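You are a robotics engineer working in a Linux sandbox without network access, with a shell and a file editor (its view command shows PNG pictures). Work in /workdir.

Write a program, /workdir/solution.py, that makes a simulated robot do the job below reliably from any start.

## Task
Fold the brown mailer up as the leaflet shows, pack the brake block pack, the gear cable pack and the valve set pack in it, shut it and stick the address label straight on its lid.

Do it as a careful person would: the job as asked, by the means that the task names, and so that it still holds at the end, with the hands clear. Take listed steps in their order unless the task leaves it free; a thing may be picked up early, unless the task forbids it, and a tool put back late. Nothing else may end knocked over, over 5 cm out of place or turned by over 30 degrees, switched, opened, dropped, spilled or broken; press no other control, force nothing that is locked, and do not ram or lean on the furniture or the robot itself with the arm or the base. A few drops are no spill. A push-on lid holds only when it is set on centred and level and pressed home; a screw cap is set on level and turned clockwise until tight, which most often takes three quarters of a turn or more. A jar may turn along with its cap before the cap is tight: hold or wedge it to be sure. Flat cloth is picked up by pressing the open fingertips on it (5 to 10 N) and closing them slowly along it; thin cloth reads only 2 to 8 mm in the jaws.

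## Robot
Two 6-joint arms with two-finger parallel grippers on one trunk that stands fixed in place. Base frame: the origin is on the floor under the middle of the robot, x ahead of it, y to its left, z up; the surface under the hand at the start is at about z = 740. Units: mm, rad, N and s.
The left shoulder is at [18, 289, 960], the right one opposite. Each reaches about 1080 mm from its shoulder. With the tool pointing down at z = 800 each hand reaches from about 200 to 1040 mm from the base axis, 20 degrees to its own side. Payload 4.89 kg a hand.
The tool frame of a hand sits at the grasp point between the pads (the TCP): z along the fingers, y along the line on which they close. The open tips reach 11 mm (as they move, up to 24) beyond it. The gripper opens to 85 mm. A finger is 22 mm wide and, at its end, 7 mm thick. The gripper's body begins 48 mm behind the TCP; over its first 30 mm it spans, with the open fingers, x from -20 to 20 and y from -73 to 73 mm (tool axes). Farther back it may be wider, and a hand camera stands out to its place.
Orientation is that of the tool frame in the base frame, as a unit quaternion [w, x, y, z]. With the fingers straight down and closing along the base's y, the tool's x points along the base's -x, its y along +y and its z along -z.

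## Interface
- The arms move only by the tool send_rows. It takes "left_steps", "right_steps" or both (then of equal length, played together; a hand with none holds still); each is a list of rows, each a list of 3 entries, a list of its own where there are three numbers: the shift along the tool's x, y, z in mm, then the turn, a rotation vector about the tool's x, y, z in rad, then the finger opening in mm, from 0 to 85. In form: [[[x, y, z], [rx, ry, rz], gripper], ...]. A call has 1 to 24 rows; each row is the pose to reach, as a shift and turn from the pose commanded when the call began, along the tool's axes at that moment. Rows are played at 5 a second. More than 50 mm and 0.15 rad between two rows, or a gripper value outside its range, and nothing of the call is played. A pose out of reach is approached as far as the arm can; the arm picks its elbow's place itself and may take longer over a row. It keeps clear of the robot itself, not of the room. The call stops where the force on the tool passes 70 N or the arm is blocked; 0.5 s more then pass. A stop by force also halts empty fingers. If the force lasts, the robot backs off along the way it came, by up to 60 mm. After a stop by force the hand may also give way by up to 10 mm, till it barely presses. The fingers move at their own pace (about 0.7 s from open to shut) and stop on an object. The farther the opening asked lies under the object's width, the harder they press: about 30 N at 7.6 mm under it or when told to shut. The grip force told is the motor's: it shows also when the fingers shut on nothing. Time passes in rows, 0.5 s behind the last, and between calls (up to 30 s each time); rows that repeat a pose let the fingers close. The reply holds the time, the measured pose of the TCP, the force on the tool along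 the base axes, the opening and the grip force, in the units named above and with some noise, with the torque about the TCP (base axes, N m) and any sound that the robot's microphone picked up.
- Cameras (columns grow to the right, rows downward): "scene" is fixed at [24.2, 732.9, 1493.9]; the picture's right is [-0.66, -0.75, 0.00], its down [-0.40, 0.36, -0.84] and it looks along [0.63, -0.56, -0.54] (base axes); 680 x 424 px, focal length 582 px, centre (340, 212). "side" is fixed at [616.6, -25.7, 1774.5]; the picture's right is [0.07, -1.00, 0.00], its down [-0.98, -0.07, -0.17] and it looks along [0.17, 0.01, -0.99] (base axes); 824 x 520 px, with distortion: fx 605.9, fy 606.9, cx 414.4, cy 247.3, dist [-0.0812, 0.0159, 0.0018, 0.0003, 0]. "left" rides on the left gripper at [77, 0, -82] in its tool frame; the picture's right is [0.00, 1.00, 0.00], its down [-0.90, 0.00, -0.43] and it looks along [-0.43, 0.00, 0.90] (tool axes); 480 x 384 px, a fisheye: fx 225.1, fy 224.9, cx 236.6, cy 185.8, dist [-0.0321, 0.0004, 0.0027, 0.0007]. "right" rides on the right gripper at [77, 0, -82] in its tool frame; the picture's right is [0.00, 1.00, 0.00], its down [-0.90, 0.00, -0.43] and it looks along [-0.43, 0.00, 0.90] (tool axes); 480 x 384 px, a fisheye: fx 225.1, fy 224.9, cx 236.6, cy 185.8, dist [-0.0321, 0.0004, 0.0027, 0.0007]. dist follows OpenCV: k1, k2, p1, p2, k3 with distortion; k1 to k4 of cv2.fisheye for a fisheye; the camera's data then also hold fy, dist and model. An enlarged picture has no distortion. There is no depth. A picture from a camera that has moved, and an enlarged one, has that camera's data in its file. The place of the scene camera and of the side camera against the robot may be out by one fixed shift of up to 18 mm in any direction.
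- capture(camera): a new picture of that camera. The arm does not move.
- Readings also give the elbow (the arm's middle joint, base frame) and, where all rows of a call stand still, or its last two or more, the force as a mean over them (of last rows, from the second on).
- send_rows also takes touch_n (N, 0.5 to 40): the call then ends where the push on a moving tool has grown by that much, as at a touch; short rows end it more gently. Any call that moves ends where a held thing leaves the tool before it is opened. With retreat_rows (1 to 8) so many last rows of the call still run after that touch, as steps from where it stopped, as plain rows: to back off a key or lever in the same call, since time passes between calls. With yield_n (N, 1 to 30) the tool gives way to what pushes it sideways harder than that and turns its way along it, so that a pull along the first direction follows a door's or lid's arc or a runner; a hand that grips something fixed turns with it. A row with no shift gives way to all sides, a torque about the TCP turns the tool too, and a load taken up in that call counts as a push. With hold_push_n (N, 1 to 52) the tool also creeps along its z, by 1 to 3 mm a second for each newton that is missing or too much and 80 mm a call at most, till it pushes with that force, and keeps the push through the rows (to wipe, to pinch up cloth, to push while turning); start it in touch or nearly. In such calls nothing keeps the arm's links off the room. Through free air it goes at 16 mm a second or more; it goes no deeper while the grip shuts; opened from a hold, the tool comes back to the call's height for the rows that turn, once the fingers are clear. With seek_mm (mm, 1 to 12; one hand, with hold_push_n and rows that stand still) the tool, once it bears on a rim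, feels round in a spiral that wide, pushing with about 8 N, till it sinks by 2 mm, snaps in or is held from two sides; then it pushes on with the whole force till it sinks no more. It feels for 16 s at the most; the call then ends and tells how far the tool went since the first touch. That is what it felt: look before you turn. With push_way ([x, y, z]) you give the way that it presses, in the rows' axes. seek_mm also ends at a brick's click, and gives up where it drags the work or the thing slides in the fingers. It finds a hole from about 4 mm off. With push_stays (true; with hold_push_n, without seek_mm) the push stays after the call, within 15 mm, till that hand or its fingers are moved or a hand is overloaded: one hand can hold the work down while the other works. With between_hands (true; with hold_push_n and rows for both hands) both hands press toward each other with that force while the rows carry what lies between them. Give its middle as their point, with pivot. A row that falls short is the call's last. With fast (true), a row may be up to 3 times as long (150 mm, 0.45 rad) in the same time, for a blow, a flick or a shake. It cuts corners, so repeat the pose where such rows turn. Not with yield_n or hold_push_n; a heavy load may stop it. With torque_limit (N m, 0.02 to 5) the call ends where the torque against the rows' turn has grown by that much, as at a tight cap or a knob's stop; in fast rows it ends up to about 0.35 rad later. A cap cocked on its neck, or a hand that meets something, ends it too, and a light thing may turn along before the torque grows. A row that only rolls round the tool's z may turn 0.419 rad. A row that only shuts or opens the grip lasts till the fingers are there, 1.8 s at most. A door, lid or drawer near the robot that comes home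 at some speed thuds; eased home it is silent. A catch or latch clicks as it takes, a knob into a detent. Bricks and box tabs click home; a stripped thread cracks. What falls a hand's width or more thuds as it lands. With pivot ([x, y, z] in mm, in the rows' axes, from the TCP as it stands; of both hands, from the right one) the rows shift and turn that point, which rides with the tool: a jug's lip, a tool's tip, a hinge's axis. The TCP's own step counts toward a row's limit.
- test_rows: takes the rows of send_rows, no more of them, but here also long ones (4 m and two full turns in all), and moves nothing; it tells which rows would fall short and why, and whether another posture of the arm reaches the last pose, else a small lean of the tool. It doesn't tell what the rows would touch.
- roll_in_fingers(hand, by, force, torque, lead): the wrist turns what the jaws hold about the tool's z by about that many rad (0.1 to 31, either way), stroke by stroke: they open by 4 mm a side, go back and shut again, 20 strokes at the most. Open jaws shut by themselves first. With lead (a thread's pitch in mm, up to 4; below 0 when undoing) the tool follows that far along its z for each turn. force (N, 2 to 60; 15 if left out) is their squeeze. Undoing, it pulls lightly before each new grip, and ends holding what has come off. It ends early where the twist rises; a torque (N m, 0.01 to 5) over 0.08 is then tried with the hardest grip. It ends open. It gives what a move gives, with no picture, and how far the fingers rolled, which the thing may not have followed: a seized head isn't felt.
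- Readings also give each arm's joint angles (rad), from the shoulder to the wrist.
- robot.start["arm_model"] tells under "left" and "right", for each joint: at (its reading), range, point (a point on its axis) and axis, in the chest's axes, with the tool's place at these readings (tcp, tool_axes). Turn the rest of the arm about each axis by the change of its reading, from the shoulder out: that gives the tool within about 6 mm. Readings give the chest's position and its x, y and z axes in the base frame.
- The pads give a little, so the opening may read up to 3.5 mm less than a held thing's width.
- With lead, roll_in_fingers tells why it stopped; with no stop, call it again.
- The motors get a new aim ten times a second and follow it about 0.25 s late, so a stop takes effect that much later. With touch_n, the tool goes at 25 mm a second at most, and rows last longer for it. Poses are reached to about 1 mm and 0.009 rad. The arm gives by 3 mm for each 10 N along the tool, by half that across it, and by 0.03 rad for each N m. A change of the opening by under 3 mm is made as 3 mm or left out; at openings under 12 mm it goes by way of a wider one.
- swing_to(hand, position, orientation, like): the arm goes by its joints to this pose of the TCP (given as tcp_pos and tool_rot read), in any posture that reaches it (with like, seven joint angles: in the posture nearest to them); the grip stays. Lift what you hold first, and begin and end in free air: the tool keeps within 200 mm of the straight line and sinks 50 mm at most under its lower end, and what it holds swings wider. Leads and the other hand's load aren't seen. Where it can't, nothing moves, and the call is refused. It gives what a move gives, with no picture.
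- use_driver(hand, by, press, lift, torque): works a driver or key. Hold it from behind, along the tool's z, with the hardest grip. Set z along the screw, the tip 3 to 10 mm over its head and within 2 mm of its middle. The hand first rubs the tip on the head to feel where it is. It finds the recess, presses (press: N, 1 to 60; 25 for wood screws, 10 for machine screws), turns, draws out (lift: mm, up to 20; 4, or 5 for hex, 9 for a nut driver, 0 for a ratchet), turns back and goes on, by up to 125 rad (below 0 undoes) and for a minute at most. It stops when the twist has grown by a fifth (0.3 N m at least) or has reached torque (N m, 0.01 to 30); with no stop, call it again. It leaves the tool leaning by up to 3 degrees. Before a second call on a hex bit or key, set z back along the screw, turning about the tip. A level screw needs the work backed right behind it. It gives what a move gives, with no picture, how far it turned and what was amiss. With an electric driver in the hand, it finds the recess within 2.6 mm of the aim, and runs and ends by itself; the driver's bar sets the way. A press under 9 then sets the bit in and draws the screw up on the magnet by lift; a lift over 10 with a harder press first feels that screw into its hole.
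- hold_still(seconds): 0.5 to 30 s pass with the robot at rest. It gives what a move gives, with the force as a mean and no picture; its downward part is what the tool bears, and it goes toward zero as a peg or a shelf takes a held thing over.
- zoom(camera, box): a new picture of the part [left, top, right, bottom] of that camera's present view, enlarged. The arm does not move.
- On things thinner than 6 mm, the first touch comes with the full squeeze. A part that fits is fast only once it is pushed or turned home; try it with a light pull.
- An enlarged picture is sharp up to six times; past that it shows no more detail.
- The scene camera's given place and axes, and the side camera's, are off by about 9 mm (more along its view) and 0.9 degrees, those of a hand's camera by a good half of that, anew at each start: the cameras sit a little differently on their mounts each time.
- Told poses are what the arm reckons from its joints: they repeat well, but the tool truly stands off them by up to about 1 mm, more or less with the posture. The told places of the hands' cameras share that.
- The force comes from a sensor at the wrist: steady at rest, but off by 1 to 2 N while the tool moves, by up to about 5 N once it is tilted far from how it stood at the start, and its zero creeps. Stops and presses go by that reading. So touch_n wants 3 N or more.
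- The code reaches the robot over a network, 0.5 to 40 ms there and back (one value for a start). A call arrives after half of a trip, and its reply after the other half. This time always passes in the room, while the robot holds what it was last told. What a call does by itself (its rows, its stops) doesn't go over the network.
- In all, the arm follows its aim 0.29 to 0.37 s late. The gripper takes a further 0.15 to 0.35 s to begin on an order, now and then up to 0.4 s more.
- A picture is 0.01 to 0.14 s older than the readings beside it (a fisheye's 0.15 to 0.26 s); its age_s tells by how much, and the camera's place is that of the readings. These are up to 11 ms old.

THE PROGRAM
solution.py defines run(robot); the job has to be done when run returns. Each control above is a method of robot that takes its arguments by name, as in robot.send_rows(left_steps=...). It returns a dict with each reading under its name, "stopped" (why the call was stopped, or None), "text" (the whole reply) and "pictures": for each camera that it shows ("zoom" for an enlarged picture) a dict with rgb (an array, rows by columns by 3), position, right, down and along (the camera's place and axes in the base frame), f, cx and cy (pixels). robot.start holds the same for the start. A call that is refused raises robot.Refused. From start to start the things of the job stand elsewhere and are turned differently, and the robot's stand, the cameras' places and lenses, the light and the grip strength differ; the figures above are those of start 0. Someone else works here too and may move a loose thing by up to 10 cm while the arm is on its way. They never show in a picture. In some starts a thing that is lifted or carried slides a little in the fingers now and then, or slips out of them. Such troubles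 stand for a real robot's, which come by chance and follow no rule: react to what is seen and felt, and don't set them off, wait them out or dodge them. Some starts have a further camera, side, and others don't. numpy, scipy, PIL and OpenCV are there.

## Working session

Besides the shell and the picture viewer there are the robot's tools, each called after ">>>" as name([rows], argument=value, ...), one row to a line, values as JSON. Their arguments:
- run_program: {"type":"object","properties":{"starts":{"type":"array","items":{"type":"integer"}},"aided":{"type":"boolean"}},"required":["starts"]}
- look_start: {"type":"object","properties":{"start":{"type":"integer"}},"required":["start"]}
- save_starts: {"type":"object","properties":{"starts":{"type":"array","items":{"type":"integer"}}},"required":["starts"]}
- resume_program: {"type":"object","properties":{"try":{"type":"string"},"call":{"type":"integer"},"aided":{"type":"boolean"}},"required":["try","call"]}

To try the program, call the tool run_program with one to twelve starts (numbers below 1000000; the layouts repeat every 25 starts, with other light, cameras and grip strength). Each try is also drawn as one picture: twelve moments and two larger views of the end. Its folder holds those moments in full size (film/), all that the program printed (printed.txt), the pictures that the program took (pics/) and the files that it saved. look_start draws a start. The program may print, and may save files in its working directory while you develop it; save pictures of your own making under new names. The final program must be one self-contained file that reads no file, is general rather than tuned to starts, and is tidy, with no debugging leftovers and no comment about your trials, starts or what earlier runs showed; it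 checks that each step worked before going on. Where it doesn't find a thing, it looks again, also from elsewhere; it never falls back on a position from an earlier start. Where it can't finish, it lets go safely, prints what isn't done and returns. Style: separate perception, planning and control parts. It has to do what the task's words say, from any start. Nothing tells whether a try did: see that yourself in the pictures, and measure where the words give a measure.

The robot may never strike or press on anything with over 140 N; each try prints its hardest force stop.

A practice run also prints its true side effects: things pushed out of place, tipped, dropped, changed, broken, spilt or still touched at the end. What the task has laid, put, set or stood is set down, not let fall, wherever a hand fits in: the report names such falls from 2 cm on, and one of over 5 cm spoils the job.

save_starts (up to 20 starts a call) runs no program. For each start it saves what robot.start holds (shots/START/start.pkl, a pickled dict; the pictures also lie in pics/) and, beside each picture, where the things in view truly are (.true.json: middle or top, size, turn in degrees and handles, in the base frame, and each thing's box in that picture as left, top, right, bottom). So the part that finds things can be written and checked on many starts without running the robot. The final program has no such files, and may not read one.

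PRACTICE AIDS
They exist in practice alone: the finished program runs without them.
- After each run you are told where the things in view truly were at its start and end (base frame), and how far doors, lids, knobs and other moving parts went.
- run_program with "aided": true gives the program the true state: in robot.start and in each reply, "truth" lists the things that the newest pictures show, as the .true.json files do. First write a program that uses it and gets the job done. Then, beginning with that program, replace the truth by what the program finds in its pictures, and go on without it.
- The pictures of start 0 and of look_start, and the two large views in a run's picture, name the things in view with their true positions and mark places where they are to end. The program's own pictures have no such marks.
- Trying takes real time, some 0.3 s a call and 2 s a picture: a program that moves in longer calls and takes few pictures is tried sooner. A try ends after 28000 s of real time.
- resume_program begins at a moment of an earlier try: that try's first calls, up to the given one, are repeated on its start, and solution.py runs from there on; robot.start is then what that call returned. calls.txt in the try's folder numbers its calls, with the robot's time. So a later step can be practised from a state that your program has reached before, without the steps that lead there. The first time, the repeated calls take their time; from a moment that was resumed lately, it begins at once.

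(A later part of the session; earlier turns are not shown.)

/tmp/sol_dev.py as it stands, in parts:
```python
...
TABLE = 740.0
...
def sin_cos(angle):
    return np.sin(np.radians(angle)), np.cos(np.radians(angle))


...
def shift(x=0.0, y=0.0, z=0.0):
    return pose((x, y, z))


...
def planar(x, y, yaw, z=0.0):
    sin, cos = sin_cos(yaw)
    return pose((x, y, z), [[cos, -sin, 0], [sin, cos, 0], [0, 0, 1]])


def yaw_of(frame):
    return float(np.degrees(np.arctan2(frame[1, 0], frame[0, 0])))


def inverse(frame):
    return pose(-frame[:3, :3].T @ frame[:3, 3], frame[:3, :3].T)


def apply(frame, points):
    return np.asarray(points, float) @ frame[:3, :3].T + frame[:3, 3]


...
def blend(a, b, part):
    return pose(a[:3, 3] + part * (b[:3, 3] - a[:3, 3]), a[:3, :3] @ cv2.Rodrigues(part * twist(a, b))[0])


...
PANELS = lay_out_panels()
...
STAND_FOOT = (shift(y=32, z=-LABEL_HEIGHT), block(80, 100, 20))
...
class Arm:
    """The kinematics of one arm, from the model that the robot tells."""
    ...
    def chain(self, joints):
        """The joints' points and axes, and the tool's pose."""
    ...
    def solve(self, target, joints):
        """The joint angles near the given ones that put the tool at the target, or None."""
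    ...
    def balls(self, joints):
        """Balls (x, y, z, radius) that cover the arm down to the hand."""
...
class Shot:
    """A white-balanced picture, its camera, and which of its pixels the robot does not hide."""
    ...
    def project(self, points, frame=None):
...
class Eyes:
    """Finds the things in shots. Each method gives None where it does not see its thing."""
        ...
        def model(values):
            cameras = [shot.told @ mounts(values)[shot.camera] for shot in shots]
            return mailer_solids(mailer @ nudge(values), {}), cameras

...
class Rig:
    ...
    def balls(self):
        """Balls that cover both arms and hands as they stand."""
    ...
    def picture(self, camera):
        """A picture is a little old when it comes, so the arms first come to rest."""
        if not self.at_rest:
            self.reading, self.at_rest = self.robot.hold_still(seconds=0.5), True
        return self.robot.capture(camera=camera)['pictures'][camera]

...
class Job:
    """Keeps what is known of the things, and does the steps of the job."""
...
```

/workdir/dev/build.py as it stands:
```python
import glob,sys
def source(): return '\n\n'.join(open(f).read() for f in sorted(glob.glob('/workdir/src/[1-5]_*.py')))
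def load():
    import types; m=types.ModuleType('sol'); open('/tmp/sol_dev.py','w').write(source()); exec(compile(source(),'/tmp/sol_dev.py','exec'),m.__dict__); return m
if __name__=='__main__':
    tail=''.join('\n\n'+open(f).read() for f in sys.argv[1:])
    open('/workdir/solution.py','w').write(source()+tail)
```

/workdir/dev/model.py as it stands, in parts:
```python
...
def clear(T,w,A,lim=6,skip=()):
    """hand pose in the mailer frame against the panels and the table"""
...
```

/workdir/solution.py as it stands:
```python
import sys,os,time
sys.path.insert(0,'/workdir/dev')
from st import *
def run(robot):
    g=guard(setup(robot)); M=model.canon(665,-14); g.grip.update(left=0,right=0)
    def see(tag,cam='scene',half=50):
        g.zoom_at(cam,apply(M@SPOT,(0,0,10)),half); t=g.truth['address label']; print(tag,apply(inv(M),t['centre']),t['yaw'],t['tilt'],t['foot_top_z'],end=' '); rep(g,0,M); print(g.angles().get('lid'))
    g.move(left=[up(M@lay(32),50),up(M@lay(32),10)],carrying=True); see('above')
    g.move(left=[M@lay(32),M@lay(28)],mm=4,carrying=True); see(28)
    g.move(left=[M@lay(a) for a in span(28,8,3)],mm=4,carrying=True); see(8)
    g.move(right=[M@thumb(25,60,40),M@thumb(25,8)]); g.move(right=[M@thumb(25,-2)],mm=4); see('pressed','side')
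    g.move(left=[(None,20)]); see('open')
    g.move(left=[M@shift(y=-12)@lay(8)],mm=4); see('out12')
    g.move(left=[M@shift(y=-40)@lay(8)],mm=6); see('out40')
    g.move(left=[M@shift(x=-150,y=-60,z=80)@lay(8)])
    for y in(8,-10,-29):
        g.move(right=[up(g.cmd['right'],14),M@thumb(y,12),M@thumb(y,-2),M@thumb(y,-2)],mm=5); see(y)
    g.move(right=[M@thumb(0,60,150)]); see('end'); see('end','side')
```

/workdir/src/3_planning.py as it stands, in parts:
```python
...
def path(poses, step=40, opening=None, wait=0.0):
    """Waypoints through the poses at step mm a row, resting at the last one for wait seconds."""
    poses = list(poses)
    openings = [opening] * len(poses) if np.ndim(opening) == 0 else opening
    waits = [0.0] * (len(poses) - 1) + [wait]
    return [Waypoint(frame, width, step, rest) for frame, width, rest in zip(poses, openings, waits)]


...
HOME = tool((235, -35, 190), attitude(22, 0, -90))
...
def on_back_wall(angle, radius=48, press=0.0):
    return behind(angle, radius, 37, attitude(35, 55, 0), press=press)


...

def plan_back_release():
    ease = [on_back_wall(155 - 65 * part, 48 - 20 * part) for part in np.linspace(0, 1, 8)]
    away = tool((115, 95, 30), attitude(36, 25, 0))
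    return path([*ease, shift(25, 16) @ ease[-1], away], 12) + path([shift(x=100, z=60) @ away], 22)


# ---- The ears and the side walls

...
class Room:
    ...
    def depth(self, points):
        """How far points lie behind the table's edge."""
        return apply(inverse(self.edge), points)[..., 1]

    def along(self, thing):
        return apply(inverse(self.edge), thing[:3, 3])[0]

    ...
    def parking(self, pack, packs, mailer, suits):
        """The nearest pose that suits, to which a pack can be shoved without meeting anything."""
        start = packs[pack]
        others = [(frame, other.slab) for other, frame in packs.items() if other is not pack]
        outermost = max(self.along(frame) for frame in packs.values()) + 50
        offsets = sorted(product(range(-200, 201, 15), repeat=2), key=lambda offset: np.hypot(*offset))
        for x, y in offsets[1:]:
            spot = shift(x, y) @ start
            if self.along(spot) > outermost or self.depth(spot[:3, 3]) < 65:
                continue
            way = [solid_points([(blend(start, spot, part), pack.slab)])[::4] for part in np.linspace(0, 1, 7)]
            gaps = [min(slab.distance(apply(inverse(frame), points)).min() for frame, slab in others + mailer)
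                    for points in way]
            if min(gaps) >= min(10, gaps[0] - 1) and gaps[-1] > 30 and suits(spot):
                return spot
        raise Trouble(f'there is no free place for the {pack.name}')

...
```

```bash
cd /workdir; sed -n 1,60p dev/st.py | cut -c1-220; cat dev/mont.py
```

```text
"""aided prototype of the stages"""
from xp import *
from model import lean
import model
TIP=np.array([(a*x,b*y,z) for x,y,z in((11,4,0),(7.5,11,-6.5),(7.5,13,-12)) for a in(1,-1) for b in(1,-1)],float)
DOWN=np.array([0,0,-1.])
def finger(p,d,z,x,w=0):
    """closed fingertip that touches the plane through p with normal -d (mailer frame)"""
    R=axes(z,x); d=unit(d); h=((TIP@R.T)@d).max()
    return pose(np.array(p,float)-d*h-R[:,2]*tip_len(w),R)
def up(T,z): return shift(z=z)@T
def sc(a): return np.sin(rad(a)),np.cos(rad(a))
def span(a,b,step=5): return np.linspace(a,b,int(abs(a-b)/step)+2)
def tipm(g,h,M): return apply(inv(M)@g.meas(h),(0,0,tip_len(g.grip[h])))
def rise(g,z=900,hs=H):
    g.move(**{h:[up(g.cmd[h],max(0,z-g.cmd[h][2,3]))] for h in hs})
def rep(g,tag,M): print(*[f'{h[0]}F{np.round(F(g,h,M)).astype(int).tolist()}'.replace(' ','') for h in H],end=' ')
def look(g,tag,M,cam='scene',p=(0,0,40),half=200): return state(g,tag,cam,apply(M,p),half)
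def lowest(p,z,x,d):
    """closed fingertip with its lowest corner on the side d at p"""
    R=axes(z,x); c=TIP[:4]@R.T; k=np.argmax(c@(DOWN+0.01*np.asarray(d,float)))
    return pose(np.array(p,float)-c[k]-R[:,2]*24,R)
SHORT=lambda n:''.join(w[0] for w in n.split()) if ' ' in n else n
def truth(g,tag=None):
    """true frame and angles from the last reply"""
    t=g.truth['brown mailer']; M=pose([*t['centre'][:2],740],rot([0,0,1],t['yaw']))
    A={x['name'][13:]:x['now'] for x in g.r.get('truth',[]) if 'now' in x}
    if tag is not None: print(tag,t['centre'],t['yaw'],t['tilt'],' '.join(f'{SHORT(k)}={v:.0f}' for k,v in sorted(A.items()) if abs(v)>1.5))
    return M
def settle(g):
    for h in H: g.sync(h)
def find_edge(g,y=-330):
    P=lambda x,z:pose((x,y,740+z+24),axes(DOWN,(-1,0,0)))
    g.move(right=[(P(520,80),0),P(520,-12)]); g.move(right=[P(720,-12)],touch_n=4,mm=10)
    x=g.meas('right')[0,3]+11; g.move(right=[P(x-30,-12),P(x-30,100)]); print('edge',x); return x
def drag(g,G):
    for i in range(5):
        M=truth(g,'drag'); d,a=gap(M,G)
        if d<4 and a<0.02: break
        def P(s,t): return pose(apply(blend(M,G,t),(s*150,20,3+24)),axes(DOWN,(-1,0,0)))
        g.move(left=[(up(P(-1,0),60),0),up(P(-1,0),2)],right=[(up(P(1,0),60),0),up(P(1,0),2)])
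        S=[0,0]+list(np.linspace(0,1.2,6))
        g.move(left=[up(P(-1,t),-4) for t in S],right=[up(P(1,t),-4) for t in S],mm=12); rise(g,830)
    return M
def dwell(g,t=3): g.note(g.robot.hold_still(seconds=t))
def ramp(a,hinge,length,t,extra=0,over=10):
    """fingertip, leaning t towards the front, under a panel that points to the front from hinge and is raised by a"""
    z=lean(t,-90); R=axes(z,(0,-1,0)); s,c=sc(a); n=np.array([0,s,c]); u=np.array([0,-c,s]); hinge=np.array(hinge,float)
    if a<90-t: return pose(hinge+length*u-1.5*n+over*z+11*R[:,0]-24*z,R)
    return finger(hinge+(length-over)*u+(extra-1.5)*n,n,z,(0,-1,0))
def kink(a): return ramp(a,(38,54,1.5),167,min(45,82-a),over=14)
def front(a,extra=0): return ramp(a,(38,-54,1.5),58.8,np.interp(a,[45,120],[45,15]),extra)
WALL_HOLD=finger((10,88,3),DOWN,lean(20,180),(-1,0,0))
def hold(g,L,n=20,w=0,h='left',above=70):
    g.move(**{h:[(up(L,above),w),up(L,16)]}); g.sync(h); g.move(**{h:[up(L,1)]},mm=5); bear(g,h,n,k=2.5)
def kink_back(g,M):
    settle(g)
    S=pose(-22*M[:3,1])@M@kink(-3)
    hold(g,M@WALL_HOLD)
    g.move(right=[(up(S,130),0),up(S,60)]); g.move(right=[S,M@kink(-3)],mm=15)
import sys,cv2,glob,numpy as np
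run=sys.argv[1]; W=int(sys.argv[2]) if len(sys.argv)>2 else 420; cols=int(sys.argv[3]) if len(sys.argv)>3 else 3
F=sorted(glob.glob(f'/workdir/runs/{run}*/pics/*.png'))
if len(sys.argv)>4: F=[F[int(i)] for i in sys.argv[4].split(',')]
H=int(W*0.66); ims=[]
for f in F:
    i=cv2.imread(f); k=min(W/i.shape[1],H/i.shape[0]); i=cv2.resize(i,None,fx=k,fy=k,interpolation=cv2.INTER_AREA); o=np.zeros((H,W,3),np.uint8); o[:min(H,i.shape[0]),:min(W,i.shape[1])]=i[:H,:W]
    cv2.putText(o,f.split('/')[-1][:3],(3,14),0,0.5,(0,255,255),1); ims.append(o)
while len(ims)%cols: ims.append(0*ims[0])
cv2.imwrite('/workdir/pics/t.png',np.vstack([np.hstack(ims[i:i+cols]) for i in range(0,len(ims),cols)]))
```

```bash
cd /workdir; export OMP_NUM_THREADS=1; cat > dev/t7.py <<'E'
import sys,json,pickle; sys.path.insert(0,'/workdir/dev')
import build,numpy as np,model; S=build.load()
st=pickle.load(open('/workdir/shots/12/start.pkl','rb')); arm=S.Arm(st,'right')
def reach(T,e,y):
    M=S.planar(e+33,y,-90,740); q=np.array(st['right_joint angles'])[S.Arm.MOVING]; A=arm.chain(q)[2]
    for t in np.linspace(0,1,8)[1:]:
        q=arm.solve(S.blend(A,M@T,t),q)
        if q is None: return None
    return round(q[2],2)
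ease=S.on_back_wall(90,28)
def test(name,P):
    print(name)
    for a,b in zip(P,P[1:]):
        for t in np.linspace(0,1,5)[1:]:
            T=S.blend(a,b,t)
            print('  ',S.apply(T,(0,0,24)).round(),[reach(T,690,y) for y in(60,-130)],model.clear(T,0,{'back wall':90,'lid':-22,'front wall':87,'right back ear':-29,'left back ear':-29},6))
test('proto',[ease,S.shift(70,45)@ease,S.shift(170,45,60)@ease])
test('b',[ease,S.shift(30,20)@ease,S.shift(110,30)@ease,S.shift(190,10,60)@ease])
E
python3 dev/t7.py
```

```text
proto
   [54. 75. 30.] [None, np.float64(0.59)] {'palm/lid': 1.0, 'knuckle/lid': -1.3, 'palm/right lid wing': -0.3, 'knuckle/right lid wing': -1.4}
   [72. 86. 30.] [None, np.float64(0.51)] {'knuckle/lid': -1.0, 'knuckle/right lid wing': -1.5}
   [89. 97. 30.] [None, np.float64(0.41)] {'knuckle/right lid wing': -1.5}
   [107. 108.  30.] [None, np.float64(0.28)] {}
   [132. 108.  45.] [None, np.float64(0.28)] {}
   [157. 108.  60.] [None, np.float64(0.27)] {}
   [182. 108.  74.] [None, np.float64(0.24)] {}
   [207. 108.  90.] [None, np.float64(0.17)] {}
b
   [44. 68. 30.] [None, np.float64(0.63)] {'pad/back wall': 5.0, 'finger/back wall': 5.2, 'body/lid': 2.4, 'palm/lid': -1.4, 'knuckle/lid': -1.5, 'body/tuck flap': 3.8, 'palm/tuck flap': 2.2, 'body/right lid wing': 3.0, 'palm/right lid wing': -1.5, 'knuckle/right lid wing': -1.0}
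   [52. 73. 30.] [None, np.float64(0.6)] {'palm/lid': -0.3, 'knuckle/lid': -1.5, 'palm/tuck flap': 5.4, 'palm/right lid wing': -1.5, 'knuckle/right lid wing': -1.5}
   [59. 78. 30.] [None, np.float64(0.56)] {'palm/lid': 4.7, 'knuckle/lid': -1.4, 'palm/right lid wing': 3.2, 'knuckle/right lid wing': -1.5}
   [67. 83. 30.] [None, np.float64(0.53)] {'knuckle/lid': -1.5, 'knuckle/right lid wing': -1.5}
   [87. 86. 30.] [None, np.float64(0.53)] {'knuckle/right lid wing': -1.5}
   [107.  88.  30.] [None, np.float64(0.52)] {'knuckle/right lid wing': -1.5}
   [127.  91.  30.] [None, np.float64(0.51)] {'pad/right back ear': 4.1, 'finger/right back ear': 4.5, 'knuckle/right lid wing': 5.6}
   [147.  93.  30.] [None, np.float64(0.5)] {}
   [167.  88.  45.] [np.float64(0.23), np.float64(0.54)] {}
   [187.  83.  60.] [np.float64(0.36), np.float64(0.57)] {}
   [207.  78.  74.] [np.float64(0.44), np.float64(0.59)] {}
   [227.  73.  90.] [np.float64(0.5), np.float64(0.61)] {}
```

```bash
cd /workdir; export OMP_NUM_THREADS=1; python3 - <<'E'
import re
p='src/3_planning.py'; s=open(p).read()
old=s[s.index('def plan_back_release():'):s.index('# ---- The ears and the side walls')]
new='''def plan_back_release():
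    ease = [on_back_wall(155 - 65 * part, 48 - 20 * part) for part in np.linspace(0, 1, 8)]
    return (path([*ease, shift(45, 28) @ ease[-1], shift(110, 32) @ ease[-1]], 12)
            + path([shift(190, 10, 60) @ ease[-1]], 22))


'''
s=s.replace(old,new)
s=s.replace("""            if self.along(spot) > outermost or self.depth(spot[:3, 3]) < 65:""","""            if self.along(spot) > outermost or self.depth(spot[:3, 3]) < 65 or spot[0, 3] > max(start[0, 3], 880):""")
open(p,'w').write(s)
E
python3 dev/dry.py 12 21 4; python3 - <<'E'
import json
L=json.load(open('/workdir/dev/layouts.json'))
for k,l in L.items(): print(k,*[f"{n.split()[0][:3]}({v[0]:.0f},{v[1]:.0f},{v[3]:.0f})" for n,v in l.items() if n in('brown mailer','brake block pack','gear cable pack','valve set pack','address label')],l['edge'])
E
```

```text
    a path is out of reach of the right arm ['go_home', 'work', 'fold_back_wall', 'dry'] 1 17 [251. 108. 150.] [ 843. -304.  910.] [-0.1, 1.18, 0.38, 1.01, 1.29, -1.66]
Starting a step over: a path is out of reach of the right arm
    a path is out of reach of the right arm ['back_off', 'work', 'fold_back_wall', 'dry'] 4 5 [250. 106. 147.] [ 841. -303.  907.] [-0.1, 1.27, 0.15, 0.87, 1.29, -1.66]
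12 FAILED fold the back wall: a path is out of reach of the right arm calls 88 time 247 pics 36 shove rows 59 y -45.0 5
    a path is out of reach of the right arm ['go_home', 'work', 'fold_back_wall', 'dry'] 1 17 [251. 108. 150.] [ 843. -289.  910.] [-0.08, 1.18, 0.37, 1.01, 1.28, -1.64]
Starting a step over: a path is out of reach of the right arm
    a path is out of reach of the right arm ['back_off', 'work', 'fold_back_wall', 'dry'] 4 5 [250. 106. 147.] [ 841. -288.  907.] [-0.09, 1.27, 0.14, 0.87, 1.28, -1.65]
21 FAILED fold the back wall: a path is out of reach of the right arm calls 76 time 232 pics 30 shove rows 0 y -30.0 3
4  calls 225 time 698 pics 89 shove rows 54 y 60.0 9
    {'fold_over/fold_side_walls:arms': 10, 'stick_label:r:mailer@': 4, 'stick_label:arms': 8}
0 bro(746,-34,-92) bra(907,-231,-174) gea(697,-347,96) val(807,-354,-116) add(879,333,-57) [580, 589]
1 bro(717,28,-91) bra(856,-219,-95) gea(743,-317,106) val(935,-322,75) add(708,331,-59) [586, 591]
2 bro(797,-63,-118) bra(892,-415,-70) gea(793,-434,-41) val(761,-323,-52) add(806,297,-120) [588, 593]
3 bro(724,15,-62) bra(864,-201,42) gea(732,-262,-80) val(851,-382,-29) add(833,302,-65) [596, 580]
4 bro(861,42,68) bra(702,-214,13) gea(958,-191,10) val(895,-363,-85) add(885,369,-71) [637, 637]
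5 bro(709,27,-100) bra(703,-271,-157) gea(833,-318,-115) val(857,-177,-11) add(660,330,-100) [585, 594]
6 bro(697,26,-86) bra(763,-378,19) gea(801,-207,67) val(665,-258,-179) add(896,270,-64) [578, 587]
7 bro(741,47,-101) bra(1019,-172,82) gea(835,-184,175) val(828,-316,113) add(877,320,-129) [627, 639]
8 bro(735,-37,-104) bra(689,-361,-155) gea(864,-335,116) val(925,-244,-152) add(757,385,-116) [590, 592]
9 bro(823,-62,43) bra(675,-411,109) gea(856,-453,120) val(779,-285,165) add(783,275,-90) [588, 587]
10 bro(730,-56,-85) bra(826,-310,62) gea(671,-332,121) val(762,-469,-23) add(905,188,-90) [585, 588]
11 bro(704,-12,-100) bra(746,-355,-107) gea(893,-333,-37) val(802,-233,27) add(769,255,-95) [586, 596]
12 bro(869,8,67) bra(756,-323,-103) gea(922,-305,122) val(1005,-124,116) add(781,348,-98) [693, 684]
13 bro(682,117,-87) bra(671,-225,115) gea(762,-349,-130) val(811,-87,10) add(875,415,-82) [507, 587]
14 bro(720,-95,-100) bra(905,-358,39) gea(952,-487,58) val(734,-410,91) add(898,200,-115) [590, 596]
15 bro(755,-42,-94) bra(650,-278,-14) gea(863,-274,5) val(729,-391,-80) add(680,295,-69) [589, 589]
16 bro(739,-6,-90) bra(760,-255,16) gea(895,-358,79) val(885,-227,-135) add(871,358,-109) [590, 591]
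17 bro(783,23,-147) bra(931,-325,-176) gea(734,-380,166) val(780,-265,-53) add(799,341,-109) [595, 593]
18 bro(762,-54,-121) bra(895,-462,28) gea(726,-404,96) val(791,-340,87) add(951,307,-121) [640, 637]
19 bro(743,77,-128) bra(679,-308,-13) gea(876,-356,35) val(816,-226,134) add(916,318,-74) [586, 576]
20 bro(784,73,-54) bra(661,-267,153) gea(684,-160,-34) val(779,-324,-94) add(761,355,-68) [590, 599]
21 bro(846,-23,52) bra(832,-356,-159) gea(1007,-366,-83) val(941,-217,74) add(772,363,-124) [687, 691]
22 bro(763,-85,-86) bra(918,-394,-87) gea(790,-357,-85) val(704,-407,-41) add(873,215,-72) [582, 590]
23 bro(738,-36,-116) bra(809,-323,-60) gea(664,-326,-128) val(897,-327,-171) add(872,230,-67) [582, 590]
24 bro(867,99,60) bra(691,-293,-72) gea(873,-259,9) val(790,-182,-12) add(942,380,-99) [635, 644]
```

```bash
cd /workdir; export OMP_NUM_THREADS=1; df -h /workdir | tail -1; python3 - <<'E'
p='src/3_planning.py'; s=open(p).read()
s=s.replace("""            + path([shift(190, 10, 60) @ ease[-1]], 22))""","""            + path([shift(170, 10, 45) @ ease[-1], HOME], 25))""")
open(p,'w').write(s)
E
cat > dev/tail_shadow.py <<'E'
# ---- dev only: compare the eyes with the truth, record everything
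import hashlib, pickle, time as _time
MODE = globals().get('MODE', 'fallback')
TRUTH, RECORD = {}, []
NAMES = {'tuck': 'tuck flap', 'left wing': 'left lid wing', 'right wing': 'right lid wing'}
def SHORT(n): return ''.join(w[0] for w in n.split()) if ' ' in n else n
class Spy:
    def __init__(s, robot):
        s.robot, s.start, s.Refused, s.n, s.t = robot, robot.start, robot.Refused, 0, 0; s.note(robot.start)
    def note(s, r):
        t = r.get('truth') or []
        for x in (t.get('things', []) if isinstance(t, dict) else t): TRUTH[x['name']] = dict(x, n=s.n)
        s.t = r.get('time_s', s.t)
        if r.get('stopped') and 'as much as was asked' not in r['stopped']: print(f'  [{s.n}] STOP', r['stopped'][:90])
        for l in r.get('text', '').split('\n'):
            if 'heard' in l and 'heard: click' not in l: print(f'  [{s.n}]', l[:100])
        return r
    def __getattr__(s, name):
        def call(**k):
            s.n += 1
            return s.note(getattr(s.robot, name)(**k))
        return call
def true_mailer(T=None):
    T = T or TRUTH
    if 'brown mailer' not in T: return None
    t = T['brown mailer']; M = planar(*t['centre'][:2], t['yaw'], TABLE)
    F = {n: T['brown mailer ' + NAMES.get(n, n)]['now'] for n in PANELS if 'brown mailer ' + NAMES.get(n, n) in T}
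    if t['tilt'] > 5:
        F['base'] = t['tilt']; M = M @ shift(y=-(54 - 54 * sin_cos(t['tilt'])[1]))
    return M, F
def true_thing(name, T=None):
    t = (T or TRUTH).get(name)
    return None if t is None else planar(*t['centre'][:2], t['yaw'], t['centre'][2] - t['size'][2] / 2)
def pose_error(A, B, sym=360):
    D = inverse(B) @ A
    return np.array([D[0, 3], D[1, 3], (yaw_of(D) + sym / 2) % sym - sym / 2])
def fmt(e): return '(%.1f %.1f %.1f)' % tuple(e)
_shot = Eyes.shot
def shot(self, camera, picture, balls):
    s = _shot(self, camera, picture, balls)
    s.meta = (camera, {k: v for k, v in picture.items() if k != 'rgb'}, hashlib.sha1(np.ascontiguousarray(picture['rgb']).tobytes()).hexdigest(), balls.astype(np.float32))
    return s
Eyes.shot = shot
def shadow(name):
    real = getattr(Eyes, name)
    def method(self, shots, *args):
        mounts = dict(self.mounts); t0 = _time.process_time()
        got = real(self, shots, *args); dt = _time.process_time() - t0
        RECORD.append(dict(method=name, n=SPY.n, shots=[s.meta for s in shots], mounts=mounts, truth=dict(TRUTH),
                           args=[a.name if isinstance(a, Pack) else a for a in args]))
        extra, bad, want = '', got is None, None
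        if name in ('flat_mailer', 'calibrate', 'mailer') and true_mailer():
            M, F = true_mailer(); want = (M, F) if name == 'mailer' else M
            if got is not None:
                e = pose_error(got[0] if name == 'mailer' else got, M); extra = fmt(e)
                bad = max(abs(e[:2])) > (40 if name == 'flat_mailer' else 4) or abs(e[2]) > (12 if name == 'flat_mailer' else 2.5)
                if name == 'mailer':
                    d = {n: got[1].get(n, 0) - F.get(n, 0) for n in PANELS if n in F or n == 'base'}
                    extra += ' ' + ' '.join(f'{SHORT(n)}={got[1].get(n, 0):.0f}/{F.get(n, 0):.0f}' for n in d if abs(d[n]) > 6)
                    bad |= any(abs(v) > 12 for n, v in d.items() if n in args[2] and args[2][n] > 5)
            if name == 'mailer':
                want = (M, {**args[1][0], 'base': 0, **F})
                if args[1][0] != args[1][-1]: extra += ' | true ' + ' '.join(f'{SHORT(n)}={F.get(n, 0):.0f}' for n in args[1][0] if args[1][0][n] != args[1][-1].get(n))
        elif name in ('pack', 'label_on_stand', 'label_near'):
            want = true_thing(args[0].name if name == 'pack' else 'address label')
            if got is not None and want is not None:
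                e = pose_error(got, want, 180 if name == 'pack' else 360); extra = fmt(e)
                bad = max(abs(e[:2])) > 6 or abs(e[2]) > 6
            if name == 'pack': extra += ' ' + args[0].name[:4]
        if bad or VERBOSE: print(f'  [{SPY.n}] {"BAD " if bad else ""}{name}', 'NONE' if got is None else '', extra, f'{dt:.0f}s' if dt > 3 else '')
        return want if bad and MODE == 'fallback' and want is not None else got
    setattr(Eyes, name, method)
VERBOSE = globals().get('VERBOSE', True)
for _n in [n for n in vars(Eyes) if not n.startswith('_') and n not in ('shot', 'search_mailer') and callable(vars(Eyes)[n]) and not isinstance(vars(Eyes)[n], staticmethod)]: shadow(_n)
_steps = Job.steps
def steps(self):
    def wrap(name, f):
        def g():
            print(f'[{SPY.n}] t={SPY.t:.0f} {name}')
            try: f()
            finally: pickle.dump(RECORD, open('record.pkl', 'wb'))
        return g
    return [(n, wrap(n, f)) for n, f in _steps(self)]
Job.steps = steps
_run = run
def run(robot):
    global SPY
    SPY = Spy(robot)
    _run(SPY)
    print(f'[{SPY.n}] t={SPY.t:.0f} end')
E
python3 dev/dry.py 12 21; python3 dev/build.py dev/tail_shadow.py
```

```text
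/dev/vda        252G  1.8G   80G   3% /
12  calls 233 time 713 pics 91 shove rows 95 y 0.0 10
    {'fold_over/fold_side_walls:arms': 9, 'stick_label:r:mailer@': 4, 'stick_label:arms': 8}
21  calls 227 time 706 pics 87 shove rows 53 y 20.0 9
    {'fold_over/fold_side_walls:arms': 10, 'stick_label:r:mailer@': 4, 'stick_label:arms': 8}
```

>>> run_program(starts=[0], aided=true)

```text
start 0: the program ran to its end; ended at 210 s after 110 calls; force stops 0; side effects: none; picture: runs/051_start0/film.png
truly, at the start (base frame, mm): brown mailer middle [746.0, -34.0, 741.0], turned -92.0 degrees; brake block pack middle [907.0, -231.0, 749.0], turned -174.0 degrees; brown mailer inside top [750.0, -35.0, 743.0], turned -92.0 degrees; gear cable pack middle [697.0, -347.0, 748.0], turned 96.0 degrees; valve set pack middle [807.0, -354.0, 748.0], turned -116.0 degrees; address label middle [879.0, 333.0, 800.0], turned -57.0 degrees; brown mailer left front ear middle [668.0, 82.0, 741.0], turned to -0.0 degrees (shut 90.0, open 0.0); brown mailer front wall middle [663.0, -32.0, 741.0], turned to 0.0 degrees (shut 90.0, open 0.0); brown mailer left outer wall middle [750.0, 89.0, 741.0], turned to -0.0 degrees (shut 90.0, open 0.0); brown mailer left wall top middle [751.0, 121.0, 741.0], turned to 0.0 degrees (shut 90.0, open 0.0); brown mailer left inner wall middle [752.0, 154.0, 741.0], turned to 0.0 degrees (shut 90.0, open 0.0); brown mailer left back ear middle [832.0, 77.0, 741.0], turned to 0.0 degrees (shut 90.0, open 0.0); brown mailer right front ear middle [660.0, -145.0, 741.0], turned to -0.0 degrees (shut 90.0, open 0.0); brown mailer back wall middle [830.0, -37.0, 741.0], turned to -0.0 degrees (shut 90.0, open 0.0); brown mailer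 right outer wall middle [742.0, -157.0, 741.0], turned to -0.0 degrees (shut 90.0, open 0.0); brown mailer right inner wall middle [740.0, -222.0, 741.0], turned to 0.0 degrees (shut 90.0, open 0.0)
truly, at the end (base frame, mm): brown mailer middle [748.0, 30.0, 764.0], turned -68.0 degrees; brake block pack middle [907.0, -231.0, 749.0], turned -174.0 degrees; brown mailer inside top [752.0, 31.0, 764.0], turned -68.0 degrees; gear cable pack middle [697.0, -347.0, 748.0], turned 96.0 degrees; valve set pack middle [807.0, -354.0, 748.0], turned -116.0 degrees; address label middle [879.0, 333.0, 800.0], turned -57.0 degrees; brown mailer right front ear middle [744.0, -92.0, 817.0], turned to -25.6 degrees (shut 90.0, open 0.0); brown mailer left inner wall middle [678.0, 204.0, 765.0], turned to 0.1 degrees (shut 90.0, open 0.0); brown mailer left wall top middle [690.0, 174.0, 765.0], turned to -0.1 degrees (shut 90.0, open 0.0); brown mailer left front ear middle [661.0, 115.0, 817.0], turned to -25.6 degrees (shut 90.0, open 0.0); brown mailer left outer wall middle [702.0, 144.0, 764.0], turned to 0.1 degrees (shut 90.0, open 0.0); brown mailer right inner wall middle [818.0, -145.0, 765.0], turned to 0.1 degrees (shut 90.0, open 0.0); brown mailer right wall top middle [806.0, -115.0, 765.0], turned to -0.1 degrees (shut 90.0, open 0.0); brown mailer right outer wall middle [794.0, -85.0, 764.0], turned to 0.1 degrees (shut 90.0, open 0.0); brown mailer left back ear middle [777.0, 164.0, 742.0], turned to 0.1 degrees (shut 90.0, open 0.0); brown mailer front wall middle [711.0, 15.0, 814.0], turned to 85.5 degrees (shut 90.0, open 0.0)
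truly, parts that move: brown mailer left front ear turns from 90 (shut) to 0 (open) degrees: -0 at the start, -25.6 to -0 on the way, -25.6 at the end; brown mailer front wall turns from 90 (shut) to 0 (open) degrees: 0 at the start, 0 to 143 on the way, 85.5 at the end; brown mailer left outer wall turns from 90 (shut) to 0 (open) degrees: -0 at the start, -0 to 1 on the way, 0.1 at the end; brown mailer left wall top turns from 90 (shut) to 0 (open) degrees: 0 at the start, -0.1 to 0 on the way, -0.1 at the end; brown mailer left inner wall turns from 90 (shut) to 0 (open) degrees: 0 at the start, 0 to 0.1 on the way, 0.1 at the end; brown mailer left back ear turns from 90 (shut) to 0 (open) degrees: 0 at the start, 0 to 0.1 on the way, 0.1 at the end; brown mailer right front ear turns from 90 (shut) to 0 (open) degrees: -0 at the start, -25.6 to 0.1 on the way, -25.6 at the end; brown mailer back wall turns from 90 (shut) to 0 (open) degrees: -0 at the start, -0 to 59.1 on the way, 24.1 at the end
[0] t=0 find the things
  [0] flat_mailer  (10.1 -1.6 0.0) 
  [28] flat_mailer  (6.3 -9.8 0.0) 
  [28] calibrate  (0.8 -0.2 0.1) 
  [28] BAD label_on_stand NONE  
  [28] pack  (-0.7 0.8 -1.8) brak 
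  [28] pack  (-2.0 0.8 -1.2) gear 
  [28] pack  (2.7 1.4 0.2) valv 
[36] t=56 bring the mailer to the edge of the table
  [43] mailer  (0.3 -0.6 0.4)  
  [50] mailer  (0.7 -0.2 -0.4)  
  [57] mailer  (1.1 -0.1 0.0)  
[57] t=92 fold the front wall
  [63] mailer  (0.6 -1.0 0.0)  
  [70] mailer  (0.9 0.2 0.2)  | true base=27 bw=27 
  [76] mailer  (1.3 -0.3 0.1)  | true base=0 
  [84] BAD mailer NONE  | true base=26 fw=85 lfe=-26 rfe=-26 
[84] t=159 fold the back wall
  [90] mailer  (0.2 0.2 -0.1)  
  [96] mailer  (0.1 -1.0 -0.4)  
  [102] mailer  (0.0 -1.1 -0.4)  
  [108] mailer  (0.7 -1.3 -0.2)  
Stopped: the mailer does not stay where it is put. Not done: fold the back wall, fold the ears, fold the side walls, put the packs in, fold the wings and the tuck, shut the lid, stick the label on.
[110] t=210 end
```

View /workdir/runs/051_start0/film.png

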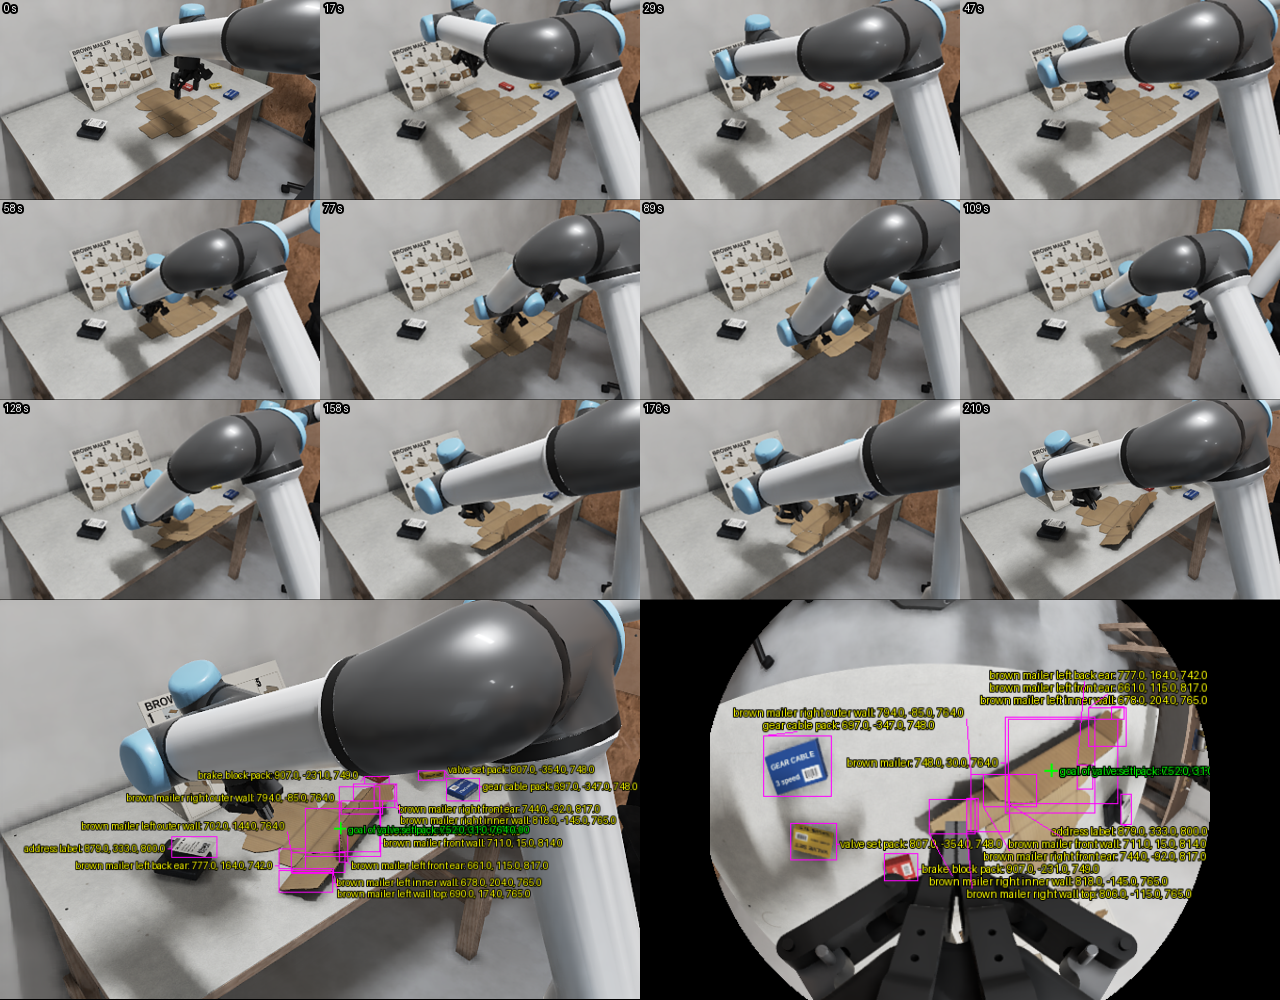

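```bash
cd /workdir; ls runs/051_start0 runs/051_start0/pics | head -60; sed -n 70,112p runs/051_start0/calls.txt | cut -c1-150; python3 - <<'E'
import pickle
import sys; sys.path.insert(0,'dev')
R=pickle.load(open('runs/051_start0/record.pkl','rb'))
for r in R[7:]:
    t=r['truth']['brown mailer']; print(r['n'],t['centre'],t['yaw'],t['tilt'])
E
```

```text
runs/051_start0:
calls.txt
film
film.png
pics
printed.txt
record.pkl
solution.py

runs/051_start0/pics:
000_left.json
000_left.png
000_right.json
000_right.png
000_scene.json
000_scene.png
000_side.json
000_side.png
003_left.json
003_left.png
004_right.json
004_right.png
008_left.json
008_left.png
013_right.json
013_right.png
018_left.json
018_left.png
023_right.json
023_right.png
028_left.json
028_left.png
033_right.json
033_right.png
053_left.json
053_left.png
054_right.json
054_right.png
062_left.json
062_left.png
063_right.json
063_right.png
071_left.json
071_left.png
072_right.json
072_right.png
080_right.json
080_right.png
088_left.json
088_left.png
089_right.json
089_right.png
097_right.json
097_right.png
106_left.json
106_left.png
107_right.json
107_right.png
113_left.json
113_left.png
70 124.3 s capture
71 128.2 s send_rows
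72 132.0 s send_rows
73 133.3 s send_rows
74 134.4 s send_rows
75 135.4 s hold_still
76 135.4 s capture
77 141.1 s send_rows
78 146.6 s send_rows
79 152.1 s send_rows
80 153.7 s send_rows
81 158.0 s send_rows
82 159.1 s hold_still
83 159.1 s capture
84 159.1 s capture
85 164.8 s send_rows
86 166.8 s send_rows
87 170.6 s send_rows
88 171.7 s hold_still
89 171.7 s capture
90 171.7 s capture
91 176.2 s send_rows
92 178.0 s send_rows
93 182.8 s send_rows
94 183.8 s hold_still
95 183.8 s capture
96 183.8 s capture
97 188.2 s send_rows
98 190.1 s send_rows
99 194.8 s send_rows
100 195.8 s hold_still
101 195.8 s capture
102 195.9 s capture
103 200.4 s send_rows
104 202.3 s send_rows
105 206.6 s send_rows
106 207.6 s hold_still
107 207.6 s capture
108 207.6 s capture
109 208.7 s send_rows
110 209.8 s send_rows
43 [642.0, -1.0, 742.0] -90.0 0
50 [629.0, 0.0, 742.0] -90.0 0
57 [623.0, 1.0, 742.0] -90.0 0
63 [624.0, 1.0, 742.0] -90.0 0
70 [630.0, 2.0, 766.0] -90.0 27
76 [623.0, 2.0, 741.0] -90.0 0
84 [632.0, 3.0, 766.0] -89.0 26
90 [662.0, 6.0, 765.0] -84.0 26
96 [692.0, 12.0, 765.0] -78.0 25
102 [720.0, 19.0, 765.0] -73.0 25
108 [748.0, 30.0, 764.0] -68.0 25
```

```bash
cd /workdir; export OMP_NUM_THREADS=1; cat > dev/replay.py <<'E'
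"""Replay recorded perception calls offline."""
import sys,glob,pickle,hashlib,time; sys.path.insert(0,'/workdir/dev')
import build,numpy as np,cv2
np.set_printoptions(precision=2,suppress=True,linewidth=200)
S=build.load()
src=open('/workdir/dev/tail_shadow.py').read()
exec("TRUTH={}\nNAMES = {'tuck': 'tuck flap', 'left wing': 'left lid wing', 'right wing': 'right lid wing'}\ndef SHORT(n): return ''.join(w[0] for w in n.split()) if ' ' in n else n\n"+src[src.index('def true_mailer'):src.index('_shot = Eyes.shot')],S.__dict__)
PACK={p.name:p for p in S.PACKS}
class Run:
    def __init__(s,name):
        s.dir=glob.glob(f'/workdir/runs/{name}*')[0]; s.R=pickle.load(open(s.dir+'/record.pkl','rb')); s.pics={}
        for f in glob.glob(s.dir+'/pics/*.png'):
            im=np.ascontiguousarray(cv2.imread(f)[...,::-1]); s.pics[hashlib.sha1(im.tobytes()).hexdigest()]=im
    def eyes(s,r):
        e=S.Eyes(); e.mounts=dict(r['mounts']); return e
    def shots(s,r,e=None):
        e=e or s.eyes(r); return [e.shot(c,dict(m,rgb=s.pics[h]),b.astype(float)) for c,m,h,b in r['shots'] if h in s.pics]
    def args(s,r): return [PACK.get(a,a) if isinstance(a,str) else a for a in r['args']]
    def get(s,n,method=None): return [r for r in s.R if r['n']==n and method in(None,r['method'])][0]
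def picture(shot,layers=(),k=1,vote=None):
    im=np.clip(shot.rgb[...,::-1]*190,0,255); im[~shot.seen]=im[~shot.seen]*.6+(70,0,0)
    if vote is not None: im[vote>0]=im[vote>0]*.6+(0,90,0)
    im=cv2.resize(im.astype(np.uint8),None,fx=k,fy=k,interpolation=cv2.INTER_CUBIC)
    for solids,col in layers:
        for F,sl in solids:
            P=(np.clip(shot.project(S.apply(F,sl.rims[1])),-2000,2000)+.5)*k-.5; cv2.polylines(im,[np.rint(P*8).astype(np.int32)],True,col,1,cv2.LINE_AA,3)
    return im
def sheet(ims,cols=3,name='t'):
    H=max(i.shape[0] for i in ims); W=max(i.shape[1] for i in ims); ims=[cv2.copyMakeBorder(i,0,H-i.shape[0],0,W-i.shape[1],0) for i in ims]
    while len(ims)%cols: ims.append(0*ims[0])
    cv2.imwrite(f'/workdir/pics/{name}.png',np.vstack([np.hstack(ims[i:i+cols]) for i in range(0,len(ims),cols)]))
E
python3 - <<'E'
import sys; sys.path.insert(0,'dev')
from replay import *
run=Run('051'); r=run.get(28,'label_on_stand'); sh=run.shots(r); print(len(sh),len(r['shots']))
L=S.true_thing('address label',r['truth'])
sheet([picture(s,[([(L,S.LABEL),(L@S.STAND_FOOT[0],S.STAND_FOOT[1])],(0,0,255))]) for s in sh if s.camera=='left'],2)
E
```

```text
8 8
```

View /workdir/pics/t.png

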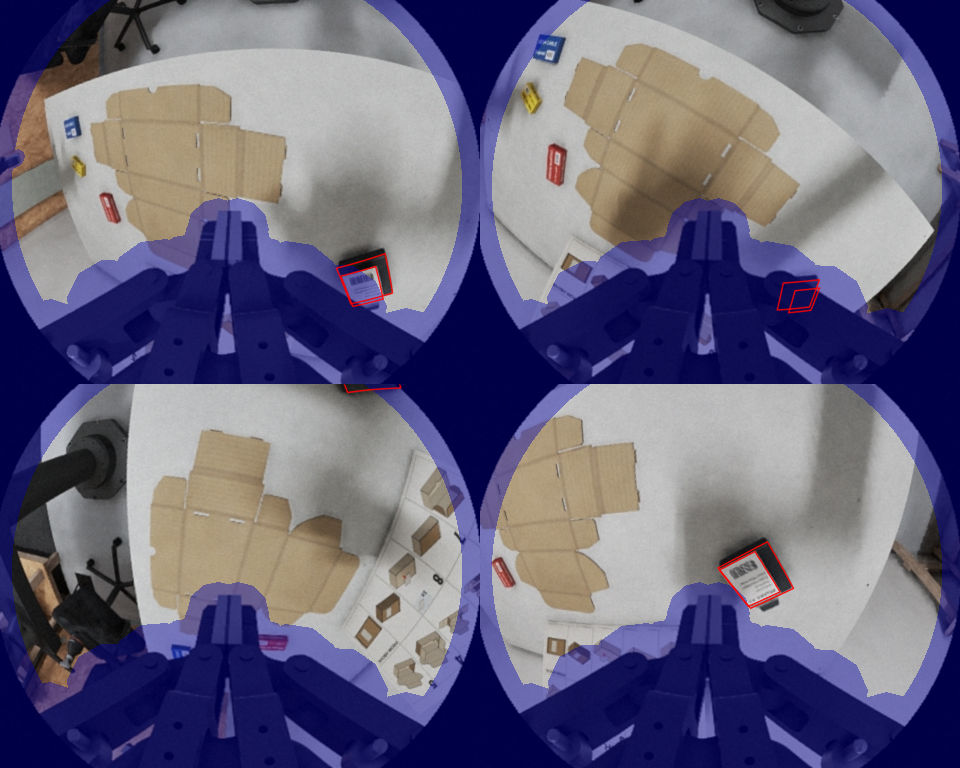

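```bash
cd /workdir; export OMP_NUM_THREADS=1; python3 - <<'E'
import sys; sys.path.insert(0,'dev')
from replay import *
run=Run('051'); r=run.get(28,'label_on_stand'); sh=run.shots(r)
L=S.true_thing('address label',r['truth'])
ims=[]
for s in [s for s in sh if s.camera=='left'][::3]:
    s.seen[:]=True
    im=picture(s,[([(L,S.LABEL)],(0,0,255)),([(L@S.STAND_FOOT[0],S.STAND_FOOT[1])],(0,255,0))],4); u,v=(s.project(L[:3,3])*4).astype(int)
    im=(255*(im/255.)**.6).astype(np.uint8)
    ims.append(im[v-200:v+200,u-200:u+200]); print(S.apply(S.inverse(L),s.frame[:3,3]))
import json
for i in (0,5,9):
  st=pickle.load(open(f'shots/{i}/start.pkl','rb')); T={x['name']:x for x in json.load(open(f'shots/{i}/pics/000_scene.true.json'))['things']}
  L=S.true_thing('address label',T)
  for c in('scene','side'):
    if c not in st['pictures']: continue
    s=S.Shot(c,st['pictures'][c],np.eye(4),np.zeros((0,4)))
    im=picture(s,[([(L,S.LABEL)],(0,0,255)),([(L@S.STAND_FOOT[0],S.STAND_FOOT[1])],(0,255,0))],4); u,v=(s.project(L[:3,3])*4).astype(int)
    im=(255*(im/255.)**.6).astype(np.uint8)
    ims.append(im[v-200:v+200,u-200:u+200])
sheet(ims[:6],3)
print([ (x['name']) for x in T.values()])
E
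```

```text
[ -47.46 -255.5   219.35]
[ -64.44 -174.57  224.71]
['brown mailer', 'brake block pack', 'brown mailer inside', 'gear cable pack', 'valve set pack', 'address label', 'brown mailer tuck flap', 'brown mailer left inner wall', 'brown mailer left lid wing', 'brown mailer lid', 'brown mailer left front ear', 'brown mailer left wall top', 'brown mailer left outer wall', 'brown mailer right lid wing', 'label stand', 'brown mailer back wall']
```

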